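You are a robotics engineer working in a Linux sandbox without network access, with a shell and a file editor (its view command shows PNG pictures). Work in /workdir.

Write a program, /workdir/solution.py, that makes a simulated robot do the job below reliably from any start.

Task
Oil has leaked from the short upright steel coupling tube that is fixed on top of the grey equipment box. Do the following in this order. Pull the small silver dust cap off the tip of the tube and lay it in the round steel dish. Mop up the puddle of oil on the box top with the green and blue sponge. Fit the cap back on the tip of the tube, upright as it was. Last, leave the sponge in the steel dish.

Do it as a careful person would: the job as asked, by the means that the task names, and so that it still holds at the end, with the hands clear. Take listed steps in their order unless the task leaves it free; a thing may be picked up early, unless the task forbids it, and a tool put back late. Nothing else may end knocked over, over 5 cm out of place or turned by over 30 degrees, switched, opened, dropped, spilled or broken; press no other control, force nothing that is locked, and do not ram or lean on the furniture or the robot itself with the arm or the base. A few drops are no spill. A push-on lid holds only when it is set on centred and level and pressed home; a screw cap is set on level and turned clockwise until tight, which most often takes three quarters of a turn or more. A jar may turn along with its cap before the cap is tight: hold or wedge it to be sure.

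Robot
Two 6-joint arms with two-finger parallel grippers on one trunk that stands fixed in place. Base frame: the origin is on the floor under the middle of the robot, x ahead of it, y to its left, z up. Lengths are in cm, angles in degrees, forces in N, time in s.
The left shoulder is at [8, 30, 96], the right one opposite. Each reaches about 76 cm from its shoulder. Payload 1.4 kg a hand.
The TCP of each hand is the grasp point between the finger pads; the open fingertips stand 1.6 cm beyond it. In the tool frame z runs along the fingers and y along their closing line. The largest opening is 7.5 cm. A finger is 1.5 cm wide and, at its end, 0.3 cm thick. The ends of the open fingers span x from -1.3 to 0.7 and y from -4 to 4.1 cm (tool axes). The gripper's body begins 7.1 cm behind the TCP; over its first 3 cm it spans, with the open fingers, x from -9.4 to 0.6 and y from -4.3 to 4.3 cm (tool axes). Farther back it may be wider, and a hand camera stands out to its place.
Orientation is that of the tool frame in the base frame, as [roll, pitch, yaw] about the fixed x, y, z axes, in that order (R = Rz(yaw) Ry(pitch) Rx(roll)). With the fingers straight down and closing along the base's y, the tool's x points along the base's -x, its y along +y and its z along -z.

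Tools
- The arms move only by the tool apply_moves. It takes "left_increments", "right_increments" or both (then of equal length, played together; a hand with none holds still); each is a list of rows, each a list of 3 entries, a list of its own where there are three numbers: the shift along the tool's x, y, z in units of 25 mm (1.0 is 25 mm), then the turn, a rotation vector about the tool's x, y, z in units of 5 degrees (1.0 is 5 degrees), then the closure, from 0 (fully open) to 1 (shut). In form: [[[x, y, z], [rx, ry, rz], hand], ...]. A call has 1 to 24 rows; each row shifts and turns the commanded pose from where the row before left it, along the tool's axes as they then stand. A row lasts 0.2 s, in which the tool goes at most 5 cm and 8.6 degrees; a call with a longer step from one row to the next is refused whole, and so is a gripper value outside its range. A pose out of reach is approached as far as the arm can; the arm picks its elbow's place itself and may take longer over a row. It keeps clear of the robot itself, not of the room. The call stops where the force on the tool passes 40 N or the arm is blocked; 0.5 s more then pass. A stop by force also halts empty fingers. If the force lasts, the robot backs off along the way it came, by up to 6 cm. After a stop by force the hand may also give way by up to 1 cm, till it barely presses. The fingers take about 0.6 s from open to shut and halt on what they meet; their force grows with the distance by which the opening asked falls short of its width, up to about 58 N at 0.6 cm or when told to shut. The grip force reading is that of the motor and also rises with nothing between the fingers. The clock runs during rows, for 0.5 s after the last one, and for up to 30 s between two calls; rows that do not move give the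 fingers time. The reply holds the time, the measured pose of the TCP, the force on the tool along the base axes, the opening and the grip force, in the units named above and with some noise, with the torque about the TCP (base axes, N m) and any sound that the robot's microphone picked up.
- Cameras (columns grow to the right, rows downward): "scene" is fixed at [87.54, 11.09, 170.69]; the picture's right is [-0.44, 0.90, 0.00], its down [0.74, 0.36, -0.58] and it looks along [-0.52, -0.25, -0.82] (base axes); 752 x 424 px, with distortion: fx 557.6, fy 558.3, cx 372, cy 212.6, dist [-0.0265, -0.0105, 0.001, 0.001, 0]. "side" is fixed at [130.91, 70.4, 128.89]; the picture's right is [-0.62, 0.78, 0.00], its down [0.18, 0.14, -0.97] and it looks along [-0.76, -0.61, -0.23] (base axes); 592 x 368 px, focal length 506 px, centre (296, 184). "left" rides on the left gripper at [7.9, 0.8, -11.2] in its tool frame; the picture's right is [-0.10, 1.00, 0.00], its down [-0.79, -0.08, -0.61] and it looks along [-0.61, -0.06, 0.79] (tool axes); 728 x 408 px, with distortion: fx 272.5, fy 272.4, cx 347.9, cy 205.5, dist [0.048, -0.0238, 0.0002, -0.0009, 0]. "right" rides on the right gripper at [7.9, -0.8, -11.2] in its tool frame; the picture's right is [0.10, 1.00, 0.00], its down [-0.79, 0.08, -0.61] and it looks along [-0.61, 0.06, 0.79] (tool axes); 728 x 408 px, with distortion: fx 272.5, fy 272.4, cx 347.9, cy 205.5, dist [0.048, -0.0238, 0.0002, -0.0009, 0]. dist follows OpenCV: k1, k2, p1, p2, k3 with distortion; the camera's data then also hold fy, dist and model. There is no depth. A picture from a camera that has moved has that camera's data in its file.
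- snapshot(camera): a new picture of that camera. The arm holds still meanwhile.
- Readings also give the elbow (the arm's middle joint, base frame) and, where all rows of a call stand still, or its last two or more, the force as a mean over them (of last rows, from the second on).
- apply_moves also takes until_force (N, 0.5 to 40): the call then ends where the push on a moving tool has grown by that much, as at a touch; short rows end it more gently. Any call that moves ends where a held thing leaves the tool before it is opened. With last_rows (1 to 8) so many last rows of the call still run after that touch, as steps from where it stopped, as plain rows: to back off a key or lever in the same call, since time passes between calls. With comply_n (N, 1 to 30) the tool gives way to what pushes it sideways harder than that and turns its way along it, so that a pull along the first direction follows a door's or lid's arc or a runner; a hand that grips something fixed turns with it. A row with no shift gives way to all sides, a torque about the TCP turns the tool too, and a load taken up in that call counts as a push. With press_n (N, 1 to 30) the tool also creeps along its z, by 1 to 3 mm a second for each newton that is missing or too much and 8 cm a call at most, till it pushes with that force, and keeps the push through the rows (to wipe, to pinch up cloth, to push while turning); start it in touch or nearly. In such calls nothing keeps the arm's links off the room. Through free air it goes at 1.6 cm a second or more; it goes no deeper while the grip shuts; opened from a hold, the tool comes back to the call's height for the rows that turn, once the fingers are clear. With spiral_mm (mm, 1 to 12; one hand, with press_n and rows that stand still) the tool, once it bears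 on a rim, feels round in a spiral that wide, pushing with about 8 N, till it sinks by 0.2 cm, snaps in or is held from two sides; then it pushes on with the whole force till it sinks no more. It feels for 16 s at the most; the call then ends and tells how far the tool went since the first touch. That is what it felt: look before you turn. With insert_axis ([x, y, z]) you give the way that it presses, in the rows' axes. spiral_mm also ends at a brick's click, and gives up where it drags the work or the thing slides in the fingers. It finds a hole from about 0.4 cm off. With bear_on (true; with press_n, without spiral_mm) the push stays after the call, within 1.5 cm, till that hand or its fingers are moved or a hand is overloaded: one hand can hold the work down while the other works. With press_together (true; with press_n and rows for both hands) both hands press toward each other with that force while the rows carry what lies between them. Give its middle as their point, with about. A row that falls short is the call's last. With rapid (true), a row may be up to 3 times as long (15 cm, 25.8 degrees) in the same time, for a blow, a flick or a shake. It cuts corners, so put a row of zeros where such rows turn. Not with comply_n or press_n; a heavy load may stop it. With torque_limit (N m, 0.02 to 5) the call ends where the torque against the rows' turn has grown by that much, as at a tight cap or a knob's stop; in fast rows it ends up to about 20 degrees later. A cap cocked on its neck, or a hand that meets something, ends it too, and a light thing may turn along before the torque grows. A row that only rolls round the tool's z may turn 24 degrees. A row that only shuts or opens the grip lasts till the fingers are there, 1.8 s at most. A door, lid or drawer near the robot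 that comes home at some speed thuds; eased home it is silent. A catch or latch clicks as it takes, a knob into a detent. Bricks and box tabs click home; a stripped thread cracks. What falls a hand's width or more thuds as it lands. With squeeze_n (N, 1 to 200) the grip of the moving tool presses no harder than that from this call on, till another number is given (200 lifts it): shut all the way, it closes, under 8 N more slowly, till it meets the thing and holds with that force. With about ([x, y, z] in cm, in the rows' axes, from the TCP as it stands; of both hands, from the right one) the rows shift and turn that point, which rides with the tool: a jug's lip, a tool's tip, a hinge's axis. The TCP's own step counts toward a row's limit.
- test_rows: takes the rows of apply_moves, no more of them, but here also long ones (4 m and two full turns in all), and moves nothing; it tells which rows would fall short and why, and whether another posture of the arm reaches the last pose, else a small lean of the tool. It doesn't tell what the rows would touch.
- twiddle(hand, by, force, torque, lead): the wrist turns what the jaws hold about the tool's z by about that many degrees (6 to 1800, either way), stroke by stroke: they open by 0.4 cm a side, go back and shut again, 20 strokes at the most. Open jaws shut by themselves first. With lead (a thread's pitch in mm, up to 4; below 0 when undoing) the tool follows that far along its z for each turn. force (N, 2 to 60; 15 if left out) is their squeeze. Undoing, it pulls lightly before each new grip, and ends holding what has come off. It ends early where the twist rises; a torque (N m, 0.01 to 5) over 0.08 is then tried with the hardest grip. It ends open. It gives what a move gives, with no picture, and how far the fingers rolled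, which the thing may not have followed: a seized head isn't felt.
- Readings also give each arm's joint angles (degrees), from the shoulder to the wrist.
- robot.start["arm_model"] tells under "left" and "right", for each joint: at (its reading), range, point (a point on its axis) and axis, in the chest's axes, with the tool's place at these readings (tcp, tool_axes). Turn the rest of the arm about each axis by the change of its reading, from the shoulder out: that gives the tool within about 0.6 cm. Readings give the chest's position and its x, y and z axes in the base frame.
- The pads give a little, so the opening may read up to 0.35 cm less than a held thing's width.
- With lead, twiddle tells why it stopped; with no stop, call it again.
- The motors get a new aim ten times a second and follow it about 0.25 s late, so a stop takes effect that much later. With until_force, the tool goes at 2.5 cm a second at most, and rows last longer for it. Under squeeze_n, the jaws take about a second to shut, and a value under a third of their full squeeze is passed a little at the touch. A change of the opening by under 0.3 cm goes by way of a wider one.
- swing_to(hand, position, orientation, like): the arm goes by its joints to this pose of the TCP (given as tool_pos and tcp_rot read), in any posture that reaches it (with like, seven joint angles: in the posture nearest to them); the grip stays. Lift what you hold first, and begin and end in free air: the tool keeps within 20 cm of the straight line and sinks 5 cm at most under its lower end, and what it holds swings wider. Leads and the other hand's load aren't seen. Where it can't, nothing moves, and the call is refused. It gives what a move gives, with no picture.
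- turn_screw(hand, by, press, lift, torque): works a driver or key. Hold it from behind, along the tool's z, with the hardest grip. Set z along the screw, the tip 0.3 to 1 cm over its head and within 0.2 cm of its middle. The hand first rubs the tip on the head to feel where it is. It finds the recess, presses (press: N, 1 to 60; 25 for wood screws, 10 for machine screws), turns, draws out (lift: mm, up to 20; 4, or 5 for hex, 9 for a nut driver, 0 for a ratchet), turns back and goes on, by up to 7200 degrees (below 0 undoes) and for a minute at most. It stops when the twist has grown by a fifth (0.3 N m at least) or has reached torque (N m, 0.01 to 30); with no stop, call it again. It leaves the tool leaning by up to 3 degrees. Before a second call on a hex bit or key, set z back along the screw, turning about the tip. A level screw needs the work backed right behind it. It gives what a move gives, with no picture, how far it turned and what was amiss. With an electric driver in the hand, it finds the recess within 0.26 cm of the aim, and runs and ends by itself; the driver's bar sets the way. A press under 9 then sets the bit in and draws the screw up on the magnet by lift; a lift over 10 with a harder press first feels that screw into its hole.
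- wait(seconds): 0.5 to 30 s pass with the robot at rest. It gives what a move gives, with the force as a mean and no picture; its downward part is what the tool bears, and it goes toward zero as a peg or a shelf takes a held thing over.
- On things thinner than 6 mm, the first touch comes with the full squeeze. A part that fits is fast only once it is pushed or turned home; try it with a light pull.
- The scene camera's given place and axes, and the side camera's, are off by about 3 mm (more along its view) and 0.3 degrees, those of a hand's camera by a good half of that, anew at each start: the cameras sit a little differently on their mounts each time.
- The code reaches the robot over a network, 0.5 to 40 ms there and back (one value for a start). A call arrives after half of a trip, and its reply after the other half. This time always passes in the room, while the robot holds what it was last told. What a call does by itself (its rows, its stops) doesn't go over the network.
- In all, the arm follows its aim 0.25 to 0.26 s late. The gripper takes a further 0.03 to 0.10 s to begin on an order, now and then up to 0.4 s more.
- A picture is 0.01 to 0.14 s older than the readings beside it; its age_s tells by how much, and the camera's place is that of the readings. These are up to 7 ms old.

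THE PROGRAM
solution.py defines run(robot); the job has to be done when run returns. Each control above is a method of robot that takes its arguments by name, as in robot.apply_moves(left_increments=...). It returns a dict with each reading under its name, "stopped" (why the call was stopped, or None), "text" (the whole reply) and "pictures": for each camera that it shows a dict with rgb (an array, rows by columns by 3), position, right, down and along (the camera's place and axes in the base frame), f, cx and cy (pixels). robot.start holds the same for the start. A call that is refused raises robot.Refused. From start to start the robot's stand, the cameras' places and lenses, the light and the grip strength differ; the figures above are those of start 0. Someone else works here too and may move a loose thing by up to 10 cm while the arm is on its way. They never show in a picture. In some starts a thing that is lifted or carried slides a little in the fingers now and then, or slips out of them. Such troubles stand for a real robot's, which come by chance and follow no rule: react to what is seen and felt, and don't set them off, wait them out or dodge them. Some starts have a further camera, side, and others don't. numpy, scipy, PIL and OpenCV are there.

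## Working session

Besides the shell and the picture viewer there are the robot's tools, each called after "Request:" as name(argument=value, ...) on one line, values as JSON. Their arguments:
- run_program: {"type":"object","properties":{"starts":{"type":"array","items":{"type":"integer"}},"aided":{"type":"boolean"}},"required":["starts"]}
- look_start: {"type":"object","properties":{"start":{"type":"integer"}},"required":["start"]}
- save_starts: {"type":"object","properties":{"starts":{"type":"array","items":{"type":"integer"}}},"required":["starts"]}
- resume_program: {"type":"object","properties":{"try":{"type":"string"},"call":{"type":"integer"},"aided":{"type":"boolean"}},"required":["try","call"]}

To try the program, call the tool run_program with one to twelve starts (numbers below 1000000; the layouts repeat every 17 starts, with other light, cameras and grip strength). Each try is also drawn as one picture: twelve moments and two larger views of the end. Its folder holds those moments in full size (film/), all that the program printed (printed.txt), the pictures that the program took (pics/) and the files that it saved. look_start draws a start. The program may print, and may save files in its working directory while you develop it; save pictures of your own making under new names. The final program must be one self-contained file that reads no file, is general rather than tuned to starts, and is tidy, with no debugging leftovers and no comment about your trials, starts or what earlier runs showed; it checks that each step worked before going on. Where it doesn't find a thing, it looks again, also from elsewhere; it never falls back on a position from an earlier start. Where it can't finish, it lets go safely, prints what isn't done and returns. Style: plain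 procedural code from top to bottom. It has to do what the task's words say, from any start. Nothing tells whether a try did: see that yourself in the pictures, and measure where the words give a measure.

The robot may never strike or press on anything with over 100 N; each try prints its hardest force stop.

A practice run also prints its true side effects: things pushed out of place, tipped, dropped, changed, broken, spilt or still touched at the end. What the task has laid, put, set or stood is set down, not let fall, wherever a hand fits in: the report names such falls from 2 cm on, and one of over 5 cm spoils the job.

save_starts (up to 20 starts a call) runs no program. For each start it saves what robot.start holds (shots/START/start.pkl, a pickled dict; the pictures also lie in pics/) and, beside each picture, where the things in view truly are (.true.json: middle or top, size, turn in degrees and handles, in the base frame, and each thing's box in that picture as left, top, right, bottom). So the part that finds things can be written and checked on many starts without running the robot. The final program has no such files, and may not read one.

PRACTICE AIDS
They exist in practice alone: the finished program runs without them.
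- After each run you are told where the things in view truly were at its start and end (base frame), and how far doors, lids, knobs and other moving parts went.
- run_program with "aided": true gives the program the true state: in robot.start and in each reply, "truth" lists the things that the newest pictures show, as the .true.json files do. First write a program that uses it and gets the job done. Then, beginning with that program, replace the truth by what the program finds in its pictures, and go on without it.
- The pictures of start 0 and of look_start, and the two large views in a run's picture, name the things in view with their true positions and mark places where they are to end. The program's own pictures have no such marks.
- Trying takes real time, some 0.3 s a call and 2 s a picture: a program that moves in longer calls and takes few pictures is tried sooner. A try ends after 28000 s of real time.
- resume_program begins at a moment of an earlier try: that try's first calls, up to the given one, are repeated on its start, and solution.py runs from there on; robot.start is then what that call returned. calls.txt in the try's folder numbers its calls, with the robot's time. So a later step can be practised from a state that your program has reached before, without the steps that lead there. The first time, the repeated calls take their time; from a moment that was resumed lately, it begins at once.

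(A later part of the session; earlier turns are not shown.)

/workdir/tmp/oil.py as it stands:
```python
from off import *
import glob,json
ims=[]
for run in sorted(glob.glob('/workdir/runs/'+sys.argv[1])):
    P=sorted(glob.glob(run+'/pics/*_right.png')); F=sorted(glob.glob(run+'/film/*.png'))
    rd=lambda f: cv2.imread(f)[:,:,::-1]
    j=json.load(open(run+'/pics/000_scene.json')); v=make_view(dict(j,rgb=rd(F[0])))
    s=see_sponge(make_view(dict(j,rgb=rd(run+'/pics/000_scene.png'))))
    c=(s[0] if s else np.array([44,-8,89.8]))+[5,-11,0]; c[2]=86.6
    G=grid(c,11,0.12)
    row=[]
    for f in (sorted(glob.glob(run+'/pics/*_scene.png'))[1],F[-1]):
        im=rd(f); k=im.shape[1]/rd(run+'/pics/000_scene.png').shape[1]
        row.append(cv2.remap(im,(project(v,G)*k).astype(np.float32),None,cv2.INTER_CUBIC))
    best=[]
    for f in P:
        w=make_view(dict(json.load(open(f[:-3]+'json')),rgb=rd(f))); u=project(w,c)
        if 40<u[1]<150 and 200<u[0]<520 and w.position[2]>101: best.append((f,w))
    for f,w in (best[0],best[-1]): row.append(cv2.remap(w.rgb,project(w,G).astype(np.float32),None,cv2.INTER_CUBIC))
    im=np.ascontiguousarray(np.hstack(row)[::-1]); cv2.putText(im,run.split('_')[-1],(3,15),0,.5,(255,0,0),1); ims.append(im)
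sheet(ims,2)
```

View /workdir/tmp/m.png

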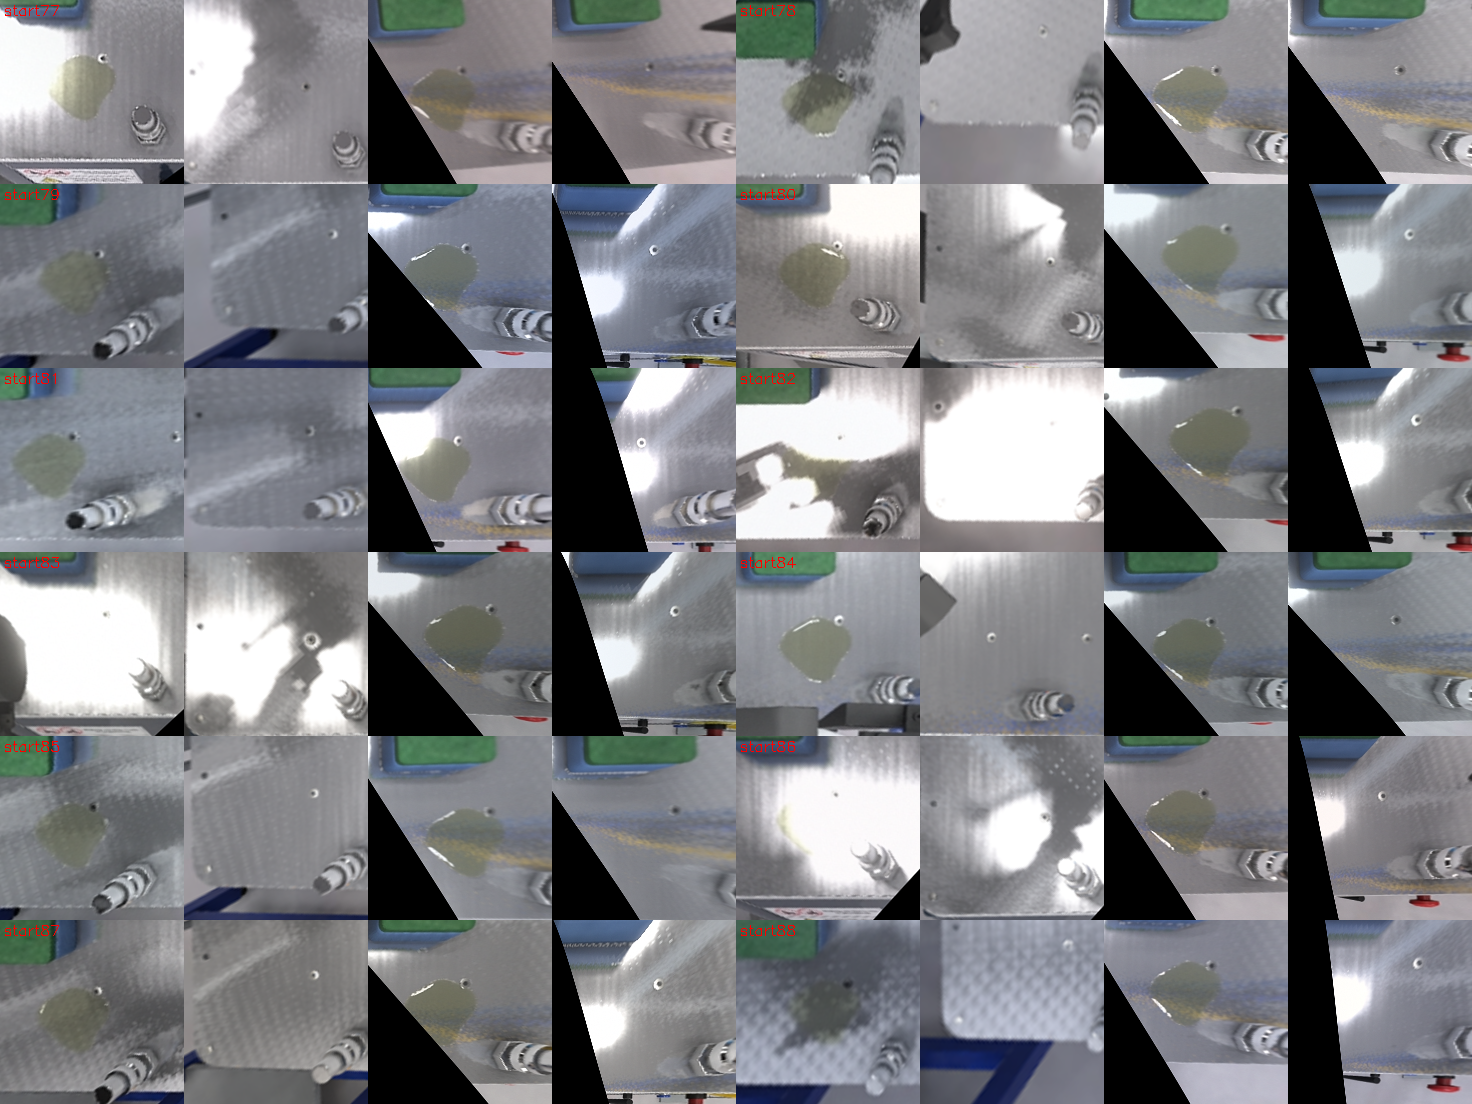

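Request:
run_program(starts=[1003,2417,5821,9034,14560,27719,40302,66851,120447,305998,612345,987001])

```text
start 1003: the program ran to its end; ended at 251 s after 161 calls; force stops 0; side effects: none; picture: runs/032_start1003/film.png
truly, at the start (base frame, cm): coupling dust cap middle [60.0, -26.5, 90.9], turned 0.0 degrees; parts dish top [48.4, 5.0, 88.0], turned 0.0 degrees; sponge middle [47.4, -10.0, 88.2]; round locating nest middle [43.0, 31.0, 90.7], turned 0.0 degrees; pendant power switch middle [36.1, 10.0, 79.5], turned to 90.0 degrees (shut 0.0, open 90.0); pendant stop button middle [36.1, -8.0, 80.3], slid to 0.0 (shut 0.0, open 0.5); antenna middle [60.3, -31.7, 70.0], turned to 0.0 degrees (shut 0.0, open 180.0); sealed kit pack middle [59.3, 30.5, 87.9], turned 0.0 degrees; sealed kit pack middle [59.5, 30.5, 90.6], turned 1.0 degrees; steel parts dish middle [48.4, 5.0, 88.7], turned 0.0 degrees; cordless control pendant middle [35.8, 1.0, 67.5], turned -90.0 degrees; blue reset button middle [73.8, -30.6, 68.7], slid to -0.0 (shut 0.0, open 0.3)
truly, at the end (base frame, cm): coupling dust cap middle [60.0, -26.5, 90.9], turned 1.0 degrees; parts dish top [48.4, 5.0, 88.0], turned 0.0 degrees; sponge middle [48.8, 5.2, 89.6]; steel parts dish middle [48.4, 5.0, 88.7], turned 0.0 degrees; round locating nest middle [43.0, 31.0, 90.7], turned 0.0 degrees; pendant stop button middle [36.1, -8.0, 80.3], slid to 0.0 (shut 0.0, open 0.5); pendant power switch middle [36.1, 10.0, 79.5], turned to 90.0 degrees (shut 0.0, open 90.0); cordless control pendant middle [35.8, 1.0, 67.5], turned -90.0 degrees; sealed kit pack middle [59.5, 30.5, 90.6], turned 1.0 degrees; sealed kit pack middle [59.3, 30.5, 87.9], turned 0.0 degrees
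truly, parts that move: pendant power switch turns from 0 (shut) to 90 (open) degrees: 90 at the start, 90 to 90 on the way, 90 at the end; pendant stop button slides from 0 (shut) to 5 (open) mm: 0 at the start, 0 to 0 on the way, 0 at the end; antenna turns from 0 (shut) to 180 (open) degrees: 0 at the start, 0 to 0 on the way, 0 at the end; blue reset button slides from 0 (shut) to 3 (open) mm: -0 at the start, -0 to -0 on the way, -0 at the end; emergency stop button slides from 0 (shut) to 6 (open) mm: 0 at the start, 0 to 0 on the way, 0 at the end

start 2417: the program ran to its end; ended at 250 s after 152 calls; force stops 0; side effects: none; picture: runs/032_start2417/film.png
truly, at the start (base frame, cm): coupling dust cap middle [60.0, -26.5, 90.9], turned 0.0 degrees; parts dish top [48.4, 5.0, 88.0], turned 0.0 degrees; sponge middle [47.4, -10.0, 88.2]; round locating nest middle [43.0, 31.0, 90.7], turned 0.0 degrees; pendant power switch middle [36.1, 10.0, 79.5], turned to 90.0 degrees (shut 0.0, open 90.0); pendant stop button middle [36.1, -8.0, 80.3], slid to 0.0 (shut 0.0, open 0.5); antenna middle [60.3, -31.7, 70.0], turned to 0.0 degrees (shut 0.0, open 180.0); sealed kit pack middle [59.3, 30.5, 87.9], turned 0.0 degrees; sealed kit pack middle [59.5, 30.5, 90.6], turned 1.0 degrees; steel parts dish middle [48.4, 5.0, 88.7], turned 0.0 degrees; cordless control pendant middle [35.8, 1.0, 67.5], turned -90.0 degrees; blue reset button middle [73.8, -30.6, 68.7], slid to -0.0 (shut 0.0, open 0.3)
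truly, at the end (base frame, cm): coupling dust cap middle [60.0, -26.5, 90.9], turned 0.0 degrees; parts dish top [48.4, 5.0, 88.0], turned 0.0 degrees; sponge middle [48.6, 5.2, 89.6]; steel parts dish middle [48.4, 5.0, 88.7], turned 0.0 degrees; round locating nest middle [43.0, 31.0, 90.7], turned 0.0 degrees; pendant stop button middle [36.1, -8.0, 80.3], slid to 0.0 (shut 0.0, open 0.5); pendant power switch middle [36.1, 10.0, 79.5], turned to 90.0 degrees (shut 0.0, open 90.0); cordless control pendant middle [35.8, 1.0, 67.5], turned -90.0 degrees; sealed kit pack middle [59.5, 30.5, 90.6], turned 1.0 degrees; sealed kit pack middle [59.3, 30.5, 87.9], turned 0.0 degrees
truly, parts that move: pendant power switch turns from 0 (shut) to 90 (open) degrees: 90 at the start, 90 to 90 on the way, 90 at the end; pendant stop button slides from 0 (shut) to 5 (open) mm: 0 at the start, 0 to 0 on the way, 0 at the end; antenna turns from 0 (shut) to 180 (open) degrees: 0 at the start, 0 to 0 on the way, 0 at the end; blue reset button slides from 0 (shut) to 3 (open) mm: -0 at the start, -0 to -0 on the way, -0 at the end; emergency stop button slides from 0 (shut) to 6 (open) mm: 0 at the start, 0 to 0 on the way, 0 at the end

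start 5821: the program ran to its end; ended at 248 s after 149 calls; force stops 0; side effects: none; picture: runs/032_start5821/film.png
truly, at the start (base frame, cm): coupling dust cap middle [55.0, -26.5, 90.9], turned 0.0 degrees; parts dish top [43.4, 5.0, 88.0], turned 0.0 degrees; sponge middle [42.4, -10.0, 88.2]; round locating nest middle [38.0, 31.0, 90.7], turned 0.0 degrees; sealed kit pack middle [54.3, 30.5, 87.9], turned 0.0 degrees; sealed kit pack middle [54.5, 30.5, 90.6], turned 1.0 degrees; antenna middle [55.3, -31.7, 70.0], turned to 0.0 degrees (shut 0.0, open 180.0); pendant stop button middle [31.1, -8.0, 80.3], slid to 0.0 (shut 0.0, open 0.5); emergency stop button middle [68.7, -32.7, 74.9], slid to 0.0 (shut 0.0, open 0.6); steel parts dish middle [43.4, 5.0, 88.7], turned 0.0 degrees; blue reset button middle [68.8, -30.6, 68.7], slid to -0.0 (shut 0.0, open 0.3); oblong locating nest middle [71.9, 31.5, 90.7], turned 1.0 degrees; cordless control pendant middle [30.8, 1.0, 67.5], turned -90.0 degrees
truly, at the end (base frame, cm): coupling dust cap middle [55.0, -26.5, 90.9], turned 0.0 degrees; parts dish top [43.4, 5.0, 88.0], turned 0.0 degrees; sponge middle [43.7, 5.5, 89.6]; steel parts dish middle [43.4, 5.0, 88.7], turned 0.0 degrees; round locating nest middle [38.0, 31.0, 90.7], turned 0.0 degrees; pendant stop button middle [31.1, -8.0, 80.3], slid to 0.0 (shut 0.0, open 0.5); pendant power switch middle [31.1, 10.0, 79.5], turned to 90.0 degrees (shut 0.0, open 90.0); sealed kit pack middle [54.5, 30.5, 90.6], turned 1.0 degrees; sealed kit pack middle [54.3, 30.5, 87.9], turned 0.0 degrees; cordless control pendant middle [30.8, 1.0, 67.5], turned -90.0 degrees; oblong locating nest middle [71.9, 31.5, 90.7],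 turned 1.0 degrees
truly, parts that move: antenna turns from 0 (shut) to 180 (open) degrees: 0 at the start, 0 to 0 on the way, 0 at the end; pendant stop button slides from 0 (shut) to 5 (open) mm: 0 at the start, 0 to 0 on the way, 0 at the end; emergency stop button slides from 0 (shut) to 6 (open) mm: 0 at the start, 0 to 0 on the way, 0 at the end; blue reset button slides from 0 (shut) to 3 (open) mm: -0 at the start, -0 to -0 on the way, -0 at the end; pendant power switch turns from 0 (shut) to 90 (open) degrees: 90 at the start, 90 to 90 on the way, 90 at the end

start 9034: the program ran to its end; ended at 262 s after 169 calls; force stops 0; side effects: none; picture: runs/032_start9034/film.png
truly, at the start (base frame, cm): coupling dust cap middle [55.0, -26.5, 90.9], turned 0.0 degrees; parts dish top [43.4, 5.0, 88.0], turned 0.0 degrees; sponge middle [42.4, -10.0, 88.2]; round locating nest middle [38.0, 31.0, 90.7], turned 0.0 degrees; sealed kit pack middle [54.3, 30.5, 87.9], turned 0.0 degrees; sealed kit pack middle [54.5, 30.5, 90.6], turned 1.0 degrees; antenna middle [55.3, -31.7, 70.0], turned to 0.0 degrees (shut 0.0, open 180.0); pendant stop button middle [31.1, -8.0, 80.3], slid to 0.0 (shut 0.0, open 0.5); emergency stop button middle [68.7, -32.7, 74.9], slid to 0.0 (shut 0.0, open 0.6); blue reset button middle [68.8, -30.6, 68.7], slid to -0.0 (shut 0.0, open 0.3); steel parts dish middle [43.4, 5.0, 88.7], turned 0.0 degrees; oblong locating nest middle [71.9, 31.5, 90.7], turned 1.0 degrees; cordless control pendant middle [30.8, 1.0, 67.5], turned -90.0 degrees; equipment box isolator middle [78.3, -18.5, 69.0], turned to 90.0 degrees (shut 0.0, open 90.0)
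truly, at the end (base frame, cm): coupling dust cap middle [55.0, -26.5, 90.9], turned 6.0 degrees; parts dish top [43.4, 5.0, 88.0], turned 0.0 degrees; sponge middle [44.1, 5.3, 89.6]; steel parts dish middle [43.4, 5.0, 88.7], turned 0.0 degrees; round locating nest middle [38.0, 31.0, 90.7], turned 0.0 degrees; pendant power switch middle [31.1, 10.0, 79.5], turned to 90.0 degrees (shut 0.0, open 90.0); sealed kit pack middle [54.5, 30.5, 90.6], turned 1.0 degrees; sealed kit pack middle [54.3, 30.5, 87.9], turned 0.0 degrees; cordless control pendant middle [30.8, 1.0, 67.5], turned -90.0 degrees; oblong locating nest middle [71.9, 31.5, 90.7], turned 1.0 degrees
truly, parts that move: antenna turns from 0 (shut) to 180 (open) degrees: 0 at the start, 0 to 0 on the way, 0 at the end; pendant stop button slides from 0 (shut) to 5 (open) mm: 0 at the start, 0 to 0 on the way, 0 at the end; emergency stop button slides from 0 (shut) to 6 (open) mm: 0 at the start, 0 to 0 on the way, 0 at the end; blue reset button slides from 0 (shut) to 3 (open) mm: -0 at the start, -0 to -0 on the way, -0 at the end; equipment box isolator turns from 0 (shut) to 90 (open) degrees: 90 at the start, 90 to 90 on the way, 90 at the end; pendant power switch turns from 0 (shut) to 90 (open) degrees: 90 at the start, 90 to 90 on the way, 90 at the end

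start 14560: the program ran to its end; ended at 250 s after 143 calls; force stops 0; side effects: none; picture: runs/032_start14560/film.png
truly, at the start (base frame, cm): coupling dust cap middle [55.0, -21.5, 90.9], turned 0.0 degrees; parts dish top [43.4, 10.0, 88.0], turned 0.0 degrees; sponge middle [42.4, -5.0, 88.2]; pendant power switch middle [31.1, 15.0, 79.5], turned to 90.0 degrees (shut 0.0, open 90.0); round locating nest middle [38.0, 36.0, 90.7], turned 0.0 degrees; steel parts dish middle [43.4, 10.0, 88.7], turned 0.0 degrees; antenna middle [55.3, -26.7, 70.0], turned to 0.0 degrees (shut 0.0, open 180.0); sealed kit pack middle [54.3, 35.5, 87.9], turned 0.0 degrees; sealed kit pack middle [54.5, 35.5, 90.6], turned 1.0 degrees; cordless control pendant middle [30.8, 6.0, 67.5], turned -90.0 degrees; pendant stop button middle [31.1, -3.0, 80.3], slid to 0.0 (shut 0.0, open 0.5); emergency stop button middle [68.7, -27.7, 74.9], slid to 0.0 (shut 0.0, open 0.6); blue reset button middle [68.8, -25.6, 68.7], slid to -0.0 (shut 0.0, open 0.3); oblong locating nest middle [71.9, 36.5, 90.7], turned 1.0 degrees
truly, at the end (base frame, cm): coupling dust cap middle [55.0, -21.5, 90.9], turned 3.0 degrees; parts dish top [43.4, 10.0, 88.0], turned 0.0 degrees; sponge middle [43.8, 10.4, 89.6]; steel parts dish middle [43.4, 10.0, 88.7], turned 0.0 degrees; round locating nest middle [38.0, 36.0, 90.7], turned 0.0 degrees; pendant stop button middle [31.1, -3.0, 80.3], slid to 0.0 (shut 0.0, open 0.5); pendant power switch middle [31.1, 15.0, 79.5], turned to 90.0 degrees (shut 0.0, open 90.0); sealed kit pack middle [54.5, 35.5, 90.6], turned 1.0 degrees; sealed kit pack middle [54.3, 35.5, 87.9], turned 0.0 degrees; cordless control pendant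 middle [30.8, 6.0, 67.5], turned -90.0 degrees; oblong locating nest middle [71.9, 36.5, 90.7], turned 1.0 degrees
truly, parts that move: pendant power switch turns from 0 (shut) to 90 (open) degrees: 90 at the start, 90 to 90 on the way, 90 at the end; antenna turns from 0 (shut) to 180 (open) degrees: 0 at the start, 0 to 0 on the way, 0 at the end; pendant stop button slides from 0 (shut) to 5 (open) mm: 0 at the start, 0 to 0 on the way, 0 at the end; emergency stop button slides from 0 (shut) to 6 (open) mm: 0 at the start, 0 to 0 on the way, 0 at the end; blue reset button slides from 0 (shut) to 3 (open) mm: -0 at the start, -0 to -0 on the way, -0 at the end

start 27719: the program ran to its end; ended at 249 s after 156 calls; force stops 0; side effects: none; picture: runs/032_start27719/film.png
truly, at the start (base frame, cm): coupling dust cap middle [60.0, -26.5, 90.9], turned 0.0 degrees; parts dish top [48.4, 5.0, 88.0], turned 0.0 degrees; sponge middle [47.4, -10.0, 88.2]; round locating nest middle [43.0, 31.0, 90.7], turned 0.0 degrees; pendant power switch middle [36.1, 10.0, 79.5], turned to 90.0 degrees (shut 0.0, open 90.0); pendant stop button middle [36.1, -8.0, 80.3], slid to 0.0 (shut 0.0, open 0.5); antenna middle [60.3, -31.7, 70.0], turned to 0.0 degrees (shut 0.0, open 180.0); sealed kit pack middle [59.3, 30.5, 87.9], turned 0.0 degrees; sealed kit pack middle [59.5, 30.5, 90.6], turned 1.0 degrees; steel parts dish middle [48.4, 5.0, 88.7], turned 0.0 degrees; cordless control pendant middle [35.8, 1.0, 67.5], turned -90.0 degrees; emergency stop button middle [73.7, -32.7, 74.9], slid to 0.0 (shut 0.0, open 0.6)
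truly, at the end (base frame, cm): coupling dust cap middle [60.0, -26.5, 90.9], turned -2.0 degrees; parts dish top [48.4, 5.0, 88.0], turned 0.0 degrees; sponge middle [48.8, 5.6, 89.6]; steel parts dish middle [48.4, 5.0, 88.7], turned 0.0 degrees; round locating nest middle [43.0, 31.0, 90.7], turned 0.0 degrees; pendant stop button middle [36.1, -8.0, 80.3], slid to 0.0 (shut 0.0, open 0.5); pendant power switch middle [36.1, 10.0, 79.5], turned to 90.0 degrees (shut 0.0, open 90.0); cordless control pendant middle [35.8, 1.0, 67.5], turned -90.0 degrees; sealed kit pack middle [59.5, 30.5, 90.6], turned 1.0 degrees; sealed kit pack middle [59.3, 30.5, 87.9], turned 0.0 degrees
truly, parts that move: pendant power switch turns from 0 (shut) to 90 (open) degrees: 90 at the start, 90 to 90 on the way, 90 at the end; pendant stop button slides from 0 (shut) to 5 (open) mm: 0 at the start, 0 to 0 on the way, 0 at the end; antenna turns from 0 (shut) to 180 (open) degrees: 0 at the start, 0 to 0 on the way, 0 at the end; emergency stop button slides from 0 (shut) to 6 (open) mm: 0 at the start, 0 to 0 on the way, 0 at the end

start 40302: the program ran to its end; ended at 250 s after 144 calls; force stops 0; side effects: none; picture: runs/032_start40302/film.png
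truly, at the start (base frame, cm): coupling dust cap middle [55.0, -21.5, 90.9], turned 0.0 degrees; parts dish top [43.4, 10.0, 88.0], turned 0.0 degrees; sponge middle [42.4, -5.0, 88.2]; pendant power switch middle [31.1, 15.0, 79.5], turned to 90.0 degrees (shut 0.0, open 90.0); round locating nest middle [38.0, 36.0, 90.7], turned 0.0 degrees; steel parts dish middle [43.4, 10.0, 88.7], turned 0.0 degrees; antenna middle [55.3, -26.7, 70.0], turned to 0.0 degrees (shut 0.0, open 180.0); sealed kit pack middle [54.3, 35.5, 87.9], turned 0.0 degrees; sealed kit pack middle [54.5, 35.5, 90.6], turned 1.0 degrees; cordless control pendant middle [30.8, 6.0, 67.5], turned -90.0 degrees; pendant stop button middle [31.1, -3.0, 80.3], slid to 0.0 (shut 0.0, open 0.5); emergency stop button middle [68.7, -27.7, 74.9], slid to 0.0 (shut 0.0, open 0.6); blue reset button middle [68.8, -25.6, 68.7], slid to -0.0 (shut 0.0, open 0.3); oblong locating nest middle [71.9, 36.5, 90.7], turned 1.0 degrees
truly, at the end (base frame, cm): coupling dust cap middle [55.0, -21.5, 90.9], turned 0.0 degrees; parts dish top [43.4, 10.0, 88.0], turned 0.0 degrees; sponge middle [43.8, 9.9, 89.6]; steel parts dish middle [43.4, 10.0, 88.7], turned 0.0 degrees; round locating nest middle [38.0, 36.0, 90.7], turned 0.0 degrees; pendant stop button middle [31.1, -3.0, 80.3], slid to 0.0 (shut 0.0, open 0.5); pendant power switch middle [31.1, 15.0, 79.5], turned to 90.0 degrees (shut 0.0, open 90.0); sealed kit pack middle [54.5, 35.5, 90.6], turned 1.0 degrees; sealed kit pack middle [54.3, 35.5, 87.9], turned 0.0 degrees; cordless control pendant middle [30.8, 6.0, 67.5], turned -90.0 degrees; oblong locating nest middle [71.9, 36.5, 90.7], turned 1.0 degrees
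truly, parts that move: pendant power switch turns from 0 (shut) to 90 (open) degrees: 90 at the start, 90 to 90 on the way, 90 at the end; antenna turns from 0 (shut) to 180 (open) degrees: 0 at the start, 0 to 0 on the way, 0 at the end; pendant stop button slides from 0 (shut) to 5 (open) mm: 0 at the start, 0 to 0 on the way, 0 at the end; emergency stop button slides from 0 (shut) to 6 (open) mm: 0 at the start, 0 to 0 on the way, 0 at the end; blue reset button slides from 0 (shut) to 3 (open) mm: -0 at the start, -0 to -0 on the way, -0 at the end; equipment box isolator turns from 0 (shut) to 90 (open) degrees: 90 at the start, 90 to 90 on the way, 90 at the end

start 66851: the program ran to its end; ended at 239 s after 141 calls; force stops 0; side effects: none; picture: runs/032_start66851/film.png
truly, at the start (base frame, cm): coupling dust cap middle [55.0, -26.5, 90.9], turned 0.0 degrees; parts dish top [43.4, 5.0, 88.0], turned 0.0 degrees; sponge middle [42.4, -10.0, 88.2]; round locating nest middle [38.0, 31.0, 90.7], turned 0.0 degrees; sealed kit pack middle [54.3, 30.5, 87.9], turned 0.0 degrees; sealed kit pack middle [54.5, 30.5, 90.6], turned 1.0 degrees; antenna middle [55.3, -31.7, 70.0], turned to 0.0 degrees (shut 0.0, open 180.0); pendant stop button middle [31.1, -8.0, 80.3], slid to 0.0 (shut 0.0, open 0.5); emergency stop button middle [68.7, -32.7, 74.9], slid to 0.0 (shut 0.0, open 0.6); blue reset button middle [68.8, -30.6, 68.7], slid to -0.0 (shut 0.0, open 0.3); steel parts dish middle [43.4, 5.0, 88.7], turned 0.0 degrees; oblong locating nest middle [71.9, 31.5, 90.7], turned 1.0 degrees; cordless control pendant middle [30.8, 1.0, 67.5], turned -90.0 degrees
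truly, at the end (base frame, cm): coupling dust cap middle [55.0, -26.5, 90.9], turned 1.0 degrees; parts dish top [43.4, 5.0, 88.0], turned 0.0 degrees; sponge middle [43.6, 5.6, 89.6]; steel parts dish middle [43.4, 5.0, 88.7], turned 0.0 degrees; round locating nest middle [38.0, 31.0, 90.7], turned 0.0 degrees; pendant stop button middle [31.1, -8.0, 80.3], slid to 0.0 (shut 0.0, open 0.5); pendant power switch middle [31.1, 10.0, 79.5], turned to 90.0 degrees (shut 0.0, open 90.0); sealed kit pack middle [54.5, 30.5, 90.6], turned 1.0 degrees; sealed kit pack middle [54.3, 30.5, 87.9], turned 0.0 degrees; cordless control pendant middle [30.8, 1.0, 67.5], turned -90.0 degrees; oblong locating nest middle [71.9, 31.5, 90.7], turned 1.0 degrees
truly, parts that move: antenna turns from 0 (shut) to 180 (open) degrees: 0 at the start, 0 to 0 on the way, 0 at the end; pendant stop button slides from 0 (shut) to 5 (open) mm: 0 at the start, 0 to 0 on the way, 0 at the end; emergency stop button slides from 0 (shut) to 6 (open) mm: 0 at the start, 0 to 0 on the way, 0 at the end; blue reset button slides from 0 (shut) to 3 (open) mm: -0 at the start, -0 to -0 on the way, -0 at the end; pendant power switch turns from 0 (shut) to 90 (open) degrees: 90 at the start, 90 to 90 on the way, 90 at the end

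start 120447: the program ran to its end; ended at 252 s after 150 calls; force stops 0; side effects: none; picture: runs/032_start120447/film.png
truly, at the start (base frame, cm): coupling dust cap middle [55.0, -21.5, 90.9], turned 0.0 degrees; parts dish top [43.4, 10.0, 88.0], turned 0.0 degrees; sponge middle [42.4, -5.0, 88.2]; pendant power switch middle [31.1, 15.0, 79.5], turned to 90.0 degrees (shut 0.0, open 90.0); round locating nest middle [38.0, 36.0, 90.7], turned 0.0 degrees; steel parts dish middle [43.4, 10.0, 88.7], turned 0.0 degrees; antenna middle [55.3, -26.7, 70.0], turned to 0.0 degrees (shut 0.0, open 180.0); sealed kit pack middle [54.3, 35.5, 87.9], turned 0.0 degrees; sealed kit pack middle [54.5, 35.5, 90.6], turned 1.0 degrees; cordless control pendant middle [30.8, 6.0, 67.5], turned -90.0 degrees; pendant stop button middle [31.1, -3.0, 80.3], slid to 0.0 (shut 0.0, open 0.5); emergency stop button middle [68.7, -27.7, 74.9], slid to 0.0 (shut 0.0, open 0.6); blue reset button middle [68.8, -25.6, 68.7], slid to -0.0 (shut 0.0, open 0.3); oblong locating nest middle [71.9, 36.5, 90.7], turned 1.0 degrees
truly, at the end (base frame, cm): coupling dust cap middle [55.0, -21.5, 90.9], turned 0.0 degrees; parts dish top [43.4, 10.0, 88.0], turned 0.0 degrees; sponge middle [43.5, 10.2, 89.6]; steel parts dish middle [43.4, 10.0, 88.7], turned 0.0 degrees; round locating nest middle [38.0, 36.0, 90.7], turned 0.0 degrees; pendant stop button middle [31.1, -3.0, 80.3], slid to 0.0 (shut 0.0, open 0.5); pendant power switch middle [31.1, 15.0, 79.5], turned to 90.0 degrees (shut 0.0, open 90.0); sealed kit pack middle [54.5, 35.5, 90.6], turned 1.0 degrees; sealed kit pack middle [54.3, 35.5, 87.9], turned 0.0 degrees; cordless control pendant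 middle [30.8, 6.0, 67.5], turned -90.0 degrees; oblong locating nest middle [71.9, 36.5, 90.7], turned 1.0 degrees
truly, parts that move: pendant power switch turns from 0 (shut) to 90 (open) degrees: 90 at the start, 90 to 90 on the way, 90 at the end; antenna turns from 0 (shut) to 180 (open) degrees: 0 at the start, 0 to 0 on the way, 0 at the end; pendant stop button slides from 0 (shut) to 5 (open) mm: 0 at the start, 0 to 0 on the way, 0 at the end; emergency stop button slides from 0 (shut) to 6 (open) mm: 0 at the start, 0 to 0 on the way, 0 at the end; blue reset button slides from 0 (shut) to 3 (open) mm: -0 at the start, -0 to -0 on the way, -0 at the end

start 305998: the program ran to its end; ended at 248 s after 140 calls; force stops 0; side effects: none; picture: runs/032_start305998/film.png
truly, at the start (base frame, cm): coupling dust cap middle [55.0, -21.5, 90.9], turned 0.0 degrees; parts dish top [43.4, 10.0, 88.0], turned 0.0 degrees; sponge middle [42.4, -5.0, 88.2]; pendant power switch middle [31.1, 15.0, 79.5], turned to 90.0 degrees (shut 0.0, open 90.0); round locating nest middle [38.0, 36.0, 90.7], turned 0.0 degrees; steel parts dish middle [43.4, 10.0, 88.7], turned 0.0 degrees; antenna middle [55.3, -26.7, 70.0], turned to 0.0 degrees (shut 0.0, open 180.0); sealed kit pack middle [54.3, 35.5, 87.9], turned 0.0 degrees; sealed kit pack middle [54.5, 35.5, 90.6], turned 1.0 degrees; cordless control pendant middle [30.8, 6.0, 67.5], turned -90.0 degrees; pendant stop button middle [31.1, -3.0, 80.3], slid to 0.0 (shut 0.0, open 0.5); emergency stop button middle [68.7, -27.7, 74.9], slid to 0.0 (shut 0.0, open 0.6); blue reset button middle [68.8, -25.6, 68.7], slid to -0.0 (shut 0.0, open 0.3); oblong locating nest middle [71.9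, 36.5, 90.7], turned 1.0 degrees
truly, at the end (base frame, cm): coupling dust cap middle [55.0, -21.5, 90.9], turned 0.0 degrees; parts dish top [43.4, 10.0, 88.0], turned 0.0 degrees; sponge middle [43.7, 10.2, 89.6]; steel parts dish middle [43.4, 10.0, 88.7], turned 0.0 degrees; round locating nest middle [38.0, 36.0, 90.7], turned 0.0 degrees; pendant stop button middle [31.1, -3.0, 80.3], slid to 0.0 (shut 0.0, open 0.5); pendant power switch middle [31.1, 15.0, 79.5], turned to 90.0 degrees (shut 0.0, open 90.0); sealed kit pack middle [54.5, 35.5, 90.6], turned 1.0 degrees; sealed kit pack middle [54.3, 35.5, 87.9], turned 0.0 degrees; cordless control pendant middle [30.8, 6.0, 67.5], turned -90.0 degrees; oblong locating nest middle [71.9, 36.5, 90.7], turned 1.0 degrees
truly, parts that move: pendant power switch turns from 0 (shut) to 90 (open) degrees: 90 at the start, 90 to 90 on the way, 90 at the end; antenna turns from 0 (shut) to 180 (open) degrees: 0 at the start, 0 to 0 on the way, 0 at the end; pendant stop button slides from 0 (shut) to 5 (open) mm: 0 at the start, 0 to 0 on the way, 0 at the end; emergency stop button slides from 0 (shut) to 6 (open) mm: 0 at the start, 0 to 0 on the way, 0 at the end; blue reset button slides from 0 (shut) to 3 (open) mm: -0 at the start, -0 to -0 on the way, -0 at the end

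start 612345: the program ran to its end; ended at 253 s after 152 calls; force stops 0; side effects: none; picture: runs/032_start612345/film.png
truly, at the start (base frame, cm): coupling dust cap middle [55.0, -21.5, 90.9], turned 0.0 degrees; parts dish top [43.4, 10.0, 88.0], turned 0.0 degrees; sponge middle [42.4, -5.0, 88.2]; pendant power switch middle [31.1, 15.0, 79.5], turned to 90.0 degrees (shut 0.0, open 90.0); round locating nest middle [38.0, 36.0, 90.7], turned 0.0 degrees; steel parts dish middle [43.4, 10.0, 88.7], turned 0.0 degrees; antenna middle [55.3, -26.7, 70.0], turned to 0.0 degrees (shut 0.0, open 180.0); sealed kit pack middle [54.3, 35.5, 87.9], turned 0.0 degrees; sealed kit pack middle [54.5, 35.5, 90.6], turned 1.0 degrees; cordless control pendant middle [30.8, 6.0, 67.5], turned -90.0 degrees; pendant stop button middle [31.1, -3.0, 80.3], slid to 0.0 (shut 0.0, open 0.5); emergency stop button middle [68.7, -27.7, 74.9], slid to 0.0 (shut 0.0, open 0.6); blue reset button middle [68.8, -25.6, 68.7], slid to -0.0 (shut 0.0, open 0.3); oblong locating nest middle [71.9, 36.5, 90.7], turned 1.0 degrees
truly, at the end (base frame, cm): coupling dust cap middle [55.0, -21.5, 90.9], turned 1.0 degrees; parts dish top [43.4, 10.0, 88.0], turned 0.0 degrees; sponge middle [43.4, 10.4, 89.6]; steel parts dish middle [43.4, 10.0, 88.7], turned 0.0 degrees; round locating nest middle [38.0, 36.0, 90.7], turned 0.0 degrees; pendant stop button middle [31.1, -3.0, 80.3], slid to 0.0 (shut 0.0, open 0.5); pendant power switch middle [31.1, 15.0, 79.5], turned to 90.0 degrees (shut 0.0, open 90.0); sealed kit pack middle [54.5, 35.5, 90.6], turned 1.0 degrees; sealed kit pack middle [54.3, 35.5, 87.9], turned 0.0 degrees; cordless control pendant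 middle [30.8, 6.0, 67.5], turned -90.0 degrees; oblong locating nest middle [71.9, 36.5, 90.7], turned 1.0 degrees
truly, parts that move: pendant power switch turns from 0 (shut) to 90 (open) degrees: 90 at the start, 90 to 90 on the way, 90 at the end; antenna turns from 0 (shut) to 180 (open) degrees: 0 at the start, 0 to 0 on the way, 0 at the end; pendant stop button slides from 0 (shut) to 5 (open) mm: 0 at the start, 0 to 0 on the way, 0 at the end; emergency stop button slides from 0 (shut) to 6 (open) mm: 0 at the start, 0 to 0 on the way, 0 at the end; blue reset button slides from 0 (shut) to 3 (open) mm: -0 at the start, -0 to -0 on the way, -0 at the end

start 987001: the program ran to its end; ended at 258 s after 151 calls; force stops 0; side effects: none; picture: runs/032_start987001/film.png
truly, at the start (base frame, cm): coupling dust cap middle [55.0, -21.5, 90.9], turned 0.0 degrees; parts dish top [43.4, 10.0, 88.0], turned 0.0 degrees; sponge middle [42.4, -5.0, 88.2]; pendant power switch middle [31.1, 15.0, 79.5], turned to 90.0 degrees (shut 0.0, open 90.0); round locating nest middle [38.0, 36.0, 90.7], turned 0.0 degrees; steel parts dish middle [43.4, 10.0, 88.7], turned 0.0 degrees; antenna middle [55.3, -26.7, 70.0], turned to 0.0 degrees (shut 0.0, open 180.0); sealed kit pack middle [54.3, 35.5, 87.9], turned 0.0 degrees; sealed kit pack middle [54.5, 35.5, 90.6], turned 1.0 degrees; cordless control pendant middle [30.8, 6.0, 67.5], turned -90.0 degrees; pendant stop button middle [31.1, -3.0, 80.3], slid to 0.0 (shut 0.0, open 0.5); emergency stop button middle [68.7, -27.7, 74.9], slid to 0.0 (shut 0.0, open 0.6); blue reset button middle [68.8, -25.6, 68.7], slid to -0.0 (shut 0.0, open 0.3); oblong locating nest middle [71.9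, 36.5, 90.7], turned 1.0 degrees
truly, at the end (base frame, cm): coupling dust cap middle [55.0, -21.5, 90.9], turned 0.0 degrees; parts dish top [43.4, 10.0, 88.0], turned 0.0 degrees; sponge middle [43.4, 10.4, 89.6]; steel parts dish middle [43.4, 10.0, 88.7], turned 0.0 degrees; round locating nest middle [38.0, 36.0, 90.7], turned 0.0 degrees; pendant stop button middle [31.1, -3.0, 80.3], slid to 0.0 (shut 0.0, open 0.5); pendant power switch middle [31.1, 15.0, 79.5], turned to 90.0 degrees (shut 0.0, open 90.0); sealed kit pack middle [54.5, 35.5, 90.6], turned 1.0 degrees; sealed kit pack middle [54.3, 35.5, 87.9], turned 0.0 degrees; cordless control pendant middle [30.8, 6.0, 67.5], turned -90.0 degrees; oblong locating nest middle [71.9, 36.5, 90.7], turned 1.0 degrees
truly, parts that move: pendant power switch turns from 0 (shut) to 90 (open) degrees: 90 at the start, 90 to 90 on the way, 90 at the end; antenna turns from 0 (shut) to 180 (open) degrees: 0 at the start, 0 to 0 on the way, 0 at the end; pendant stop button slides from 0 (shut) to 5 (open) mm: 0 at the start, 0 to 0 on the way, 0 at the end; emergency stop button slides from 0 (shut) to 6 (open) mm: 0 at the start, 0 to 0 on the way, 0 at the end; blue reset button slides from 0 (shut) to 3 (open) mm: -0 at the start, -0 to -0 on the way, -0 at the end; equipment box isolator turns from 0 (shut) to 90 (open) degrees: 90 at the start, 90 to 90 on the way, 90 at the end
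```

```bash
cd /workdir; cmp solution.py tmp/main.py && echo "same as main"; for r in runs/031_* runs/032_*; do cmp -s solution.py $r/solution.py || echo "differs $r"; done; cat runs/031_*/printed.txt runs/032_*/printed.txt | wc -c; grep -nE "open\(|pickle|truth|import " solution.py; wc -l solution.py; cd tmp; python oil.py '032_*'
```

```text
same as main
0
5:from contextlib import suppress
6:from itertools import chain
7:from types import SimpleNamespace
9:import cv2
10:import numpy as np
11:from numpy.linalg import norm
12:from scipy.optimize import least_squares
13:from scipy.spatial.transform import Rotation
1251 solution.py
```

View /workdir/tmp/m.png

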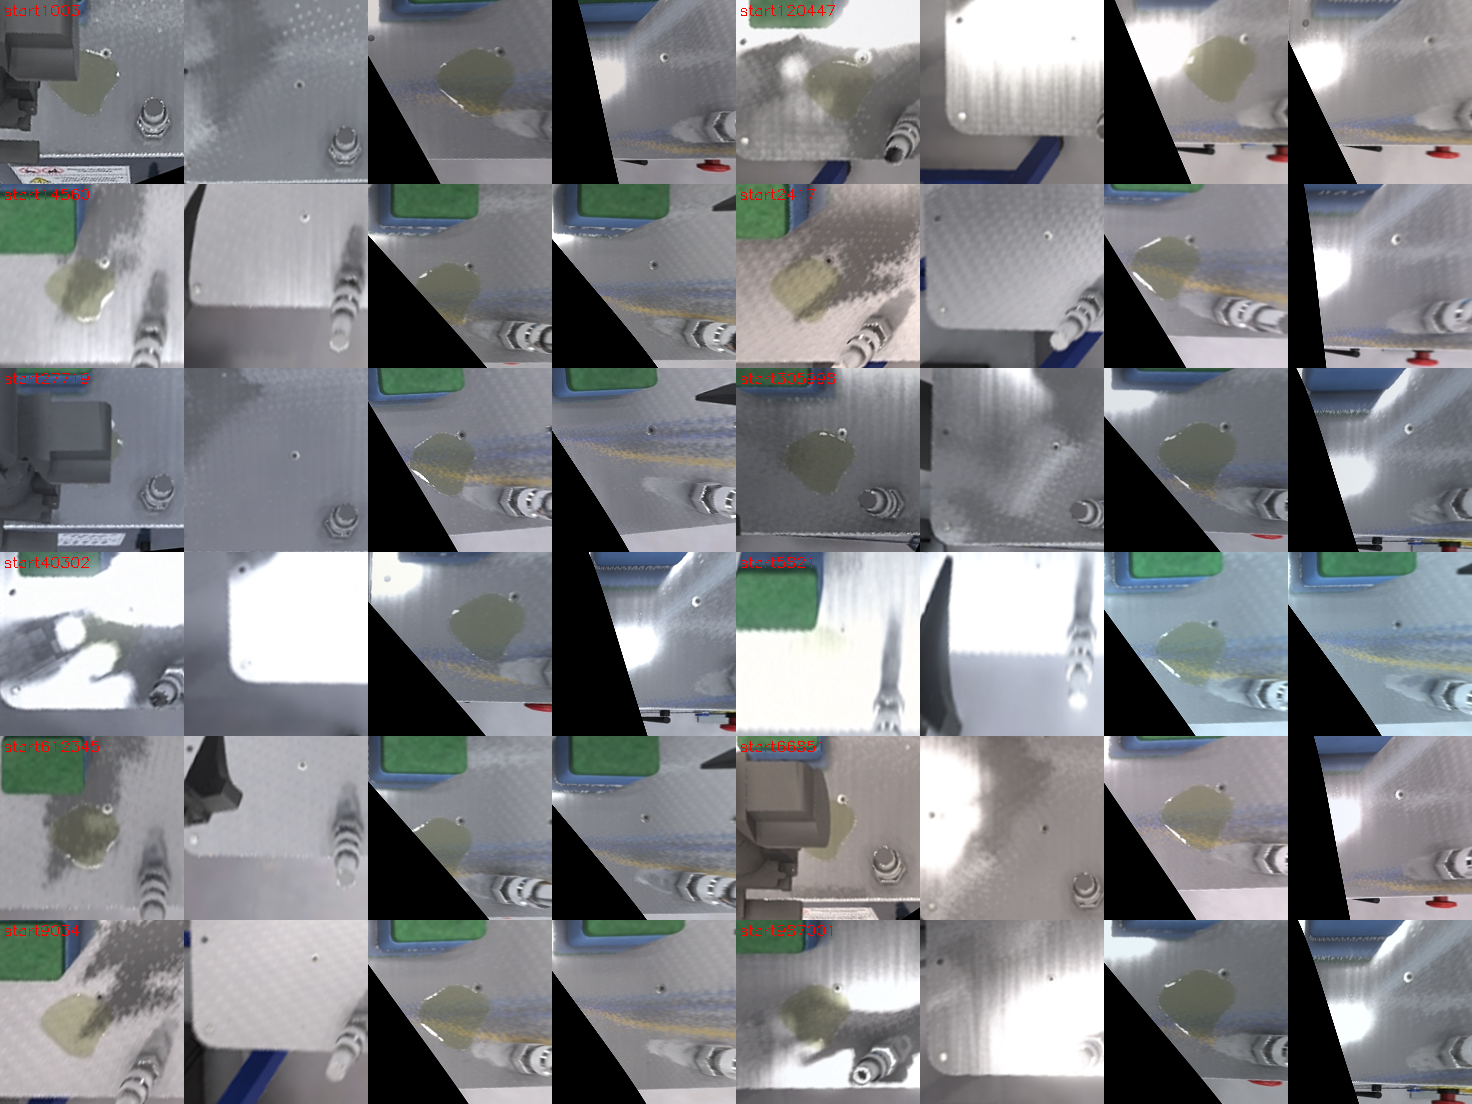

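View /workdir/runs/032_start987001/film.png

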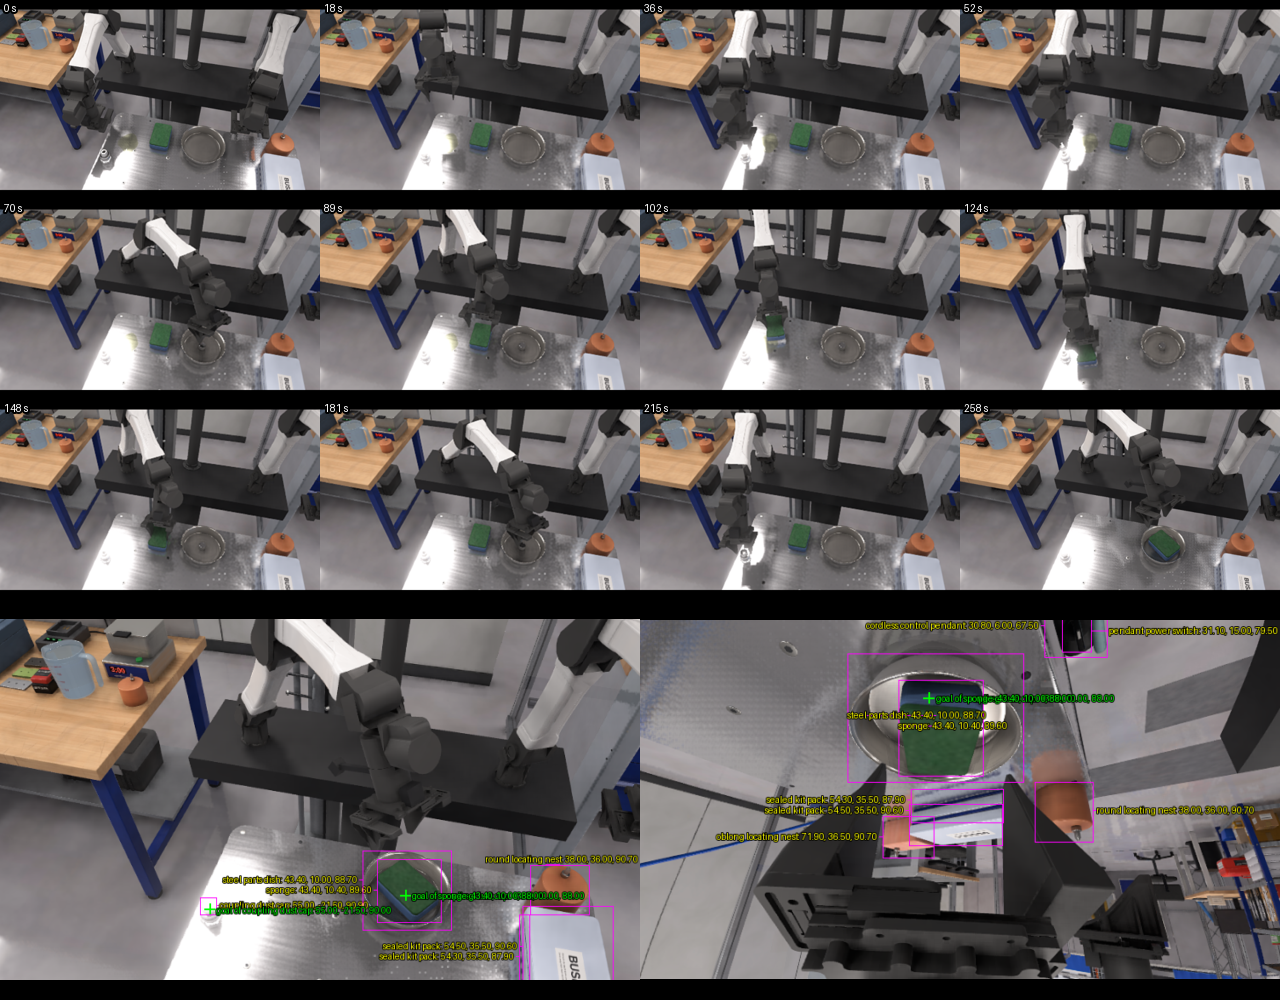

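```bash
cd /workdir && cmp solution.py tmp/main_v10.py && echo same && python3 -m py_compile solution.py && wc -l solution.py && grep -nE "truth|open\(|pickle|imread|imwrite|\.json" solution.py; echo checked
```

```text
same
1251 solution.py
checked
```

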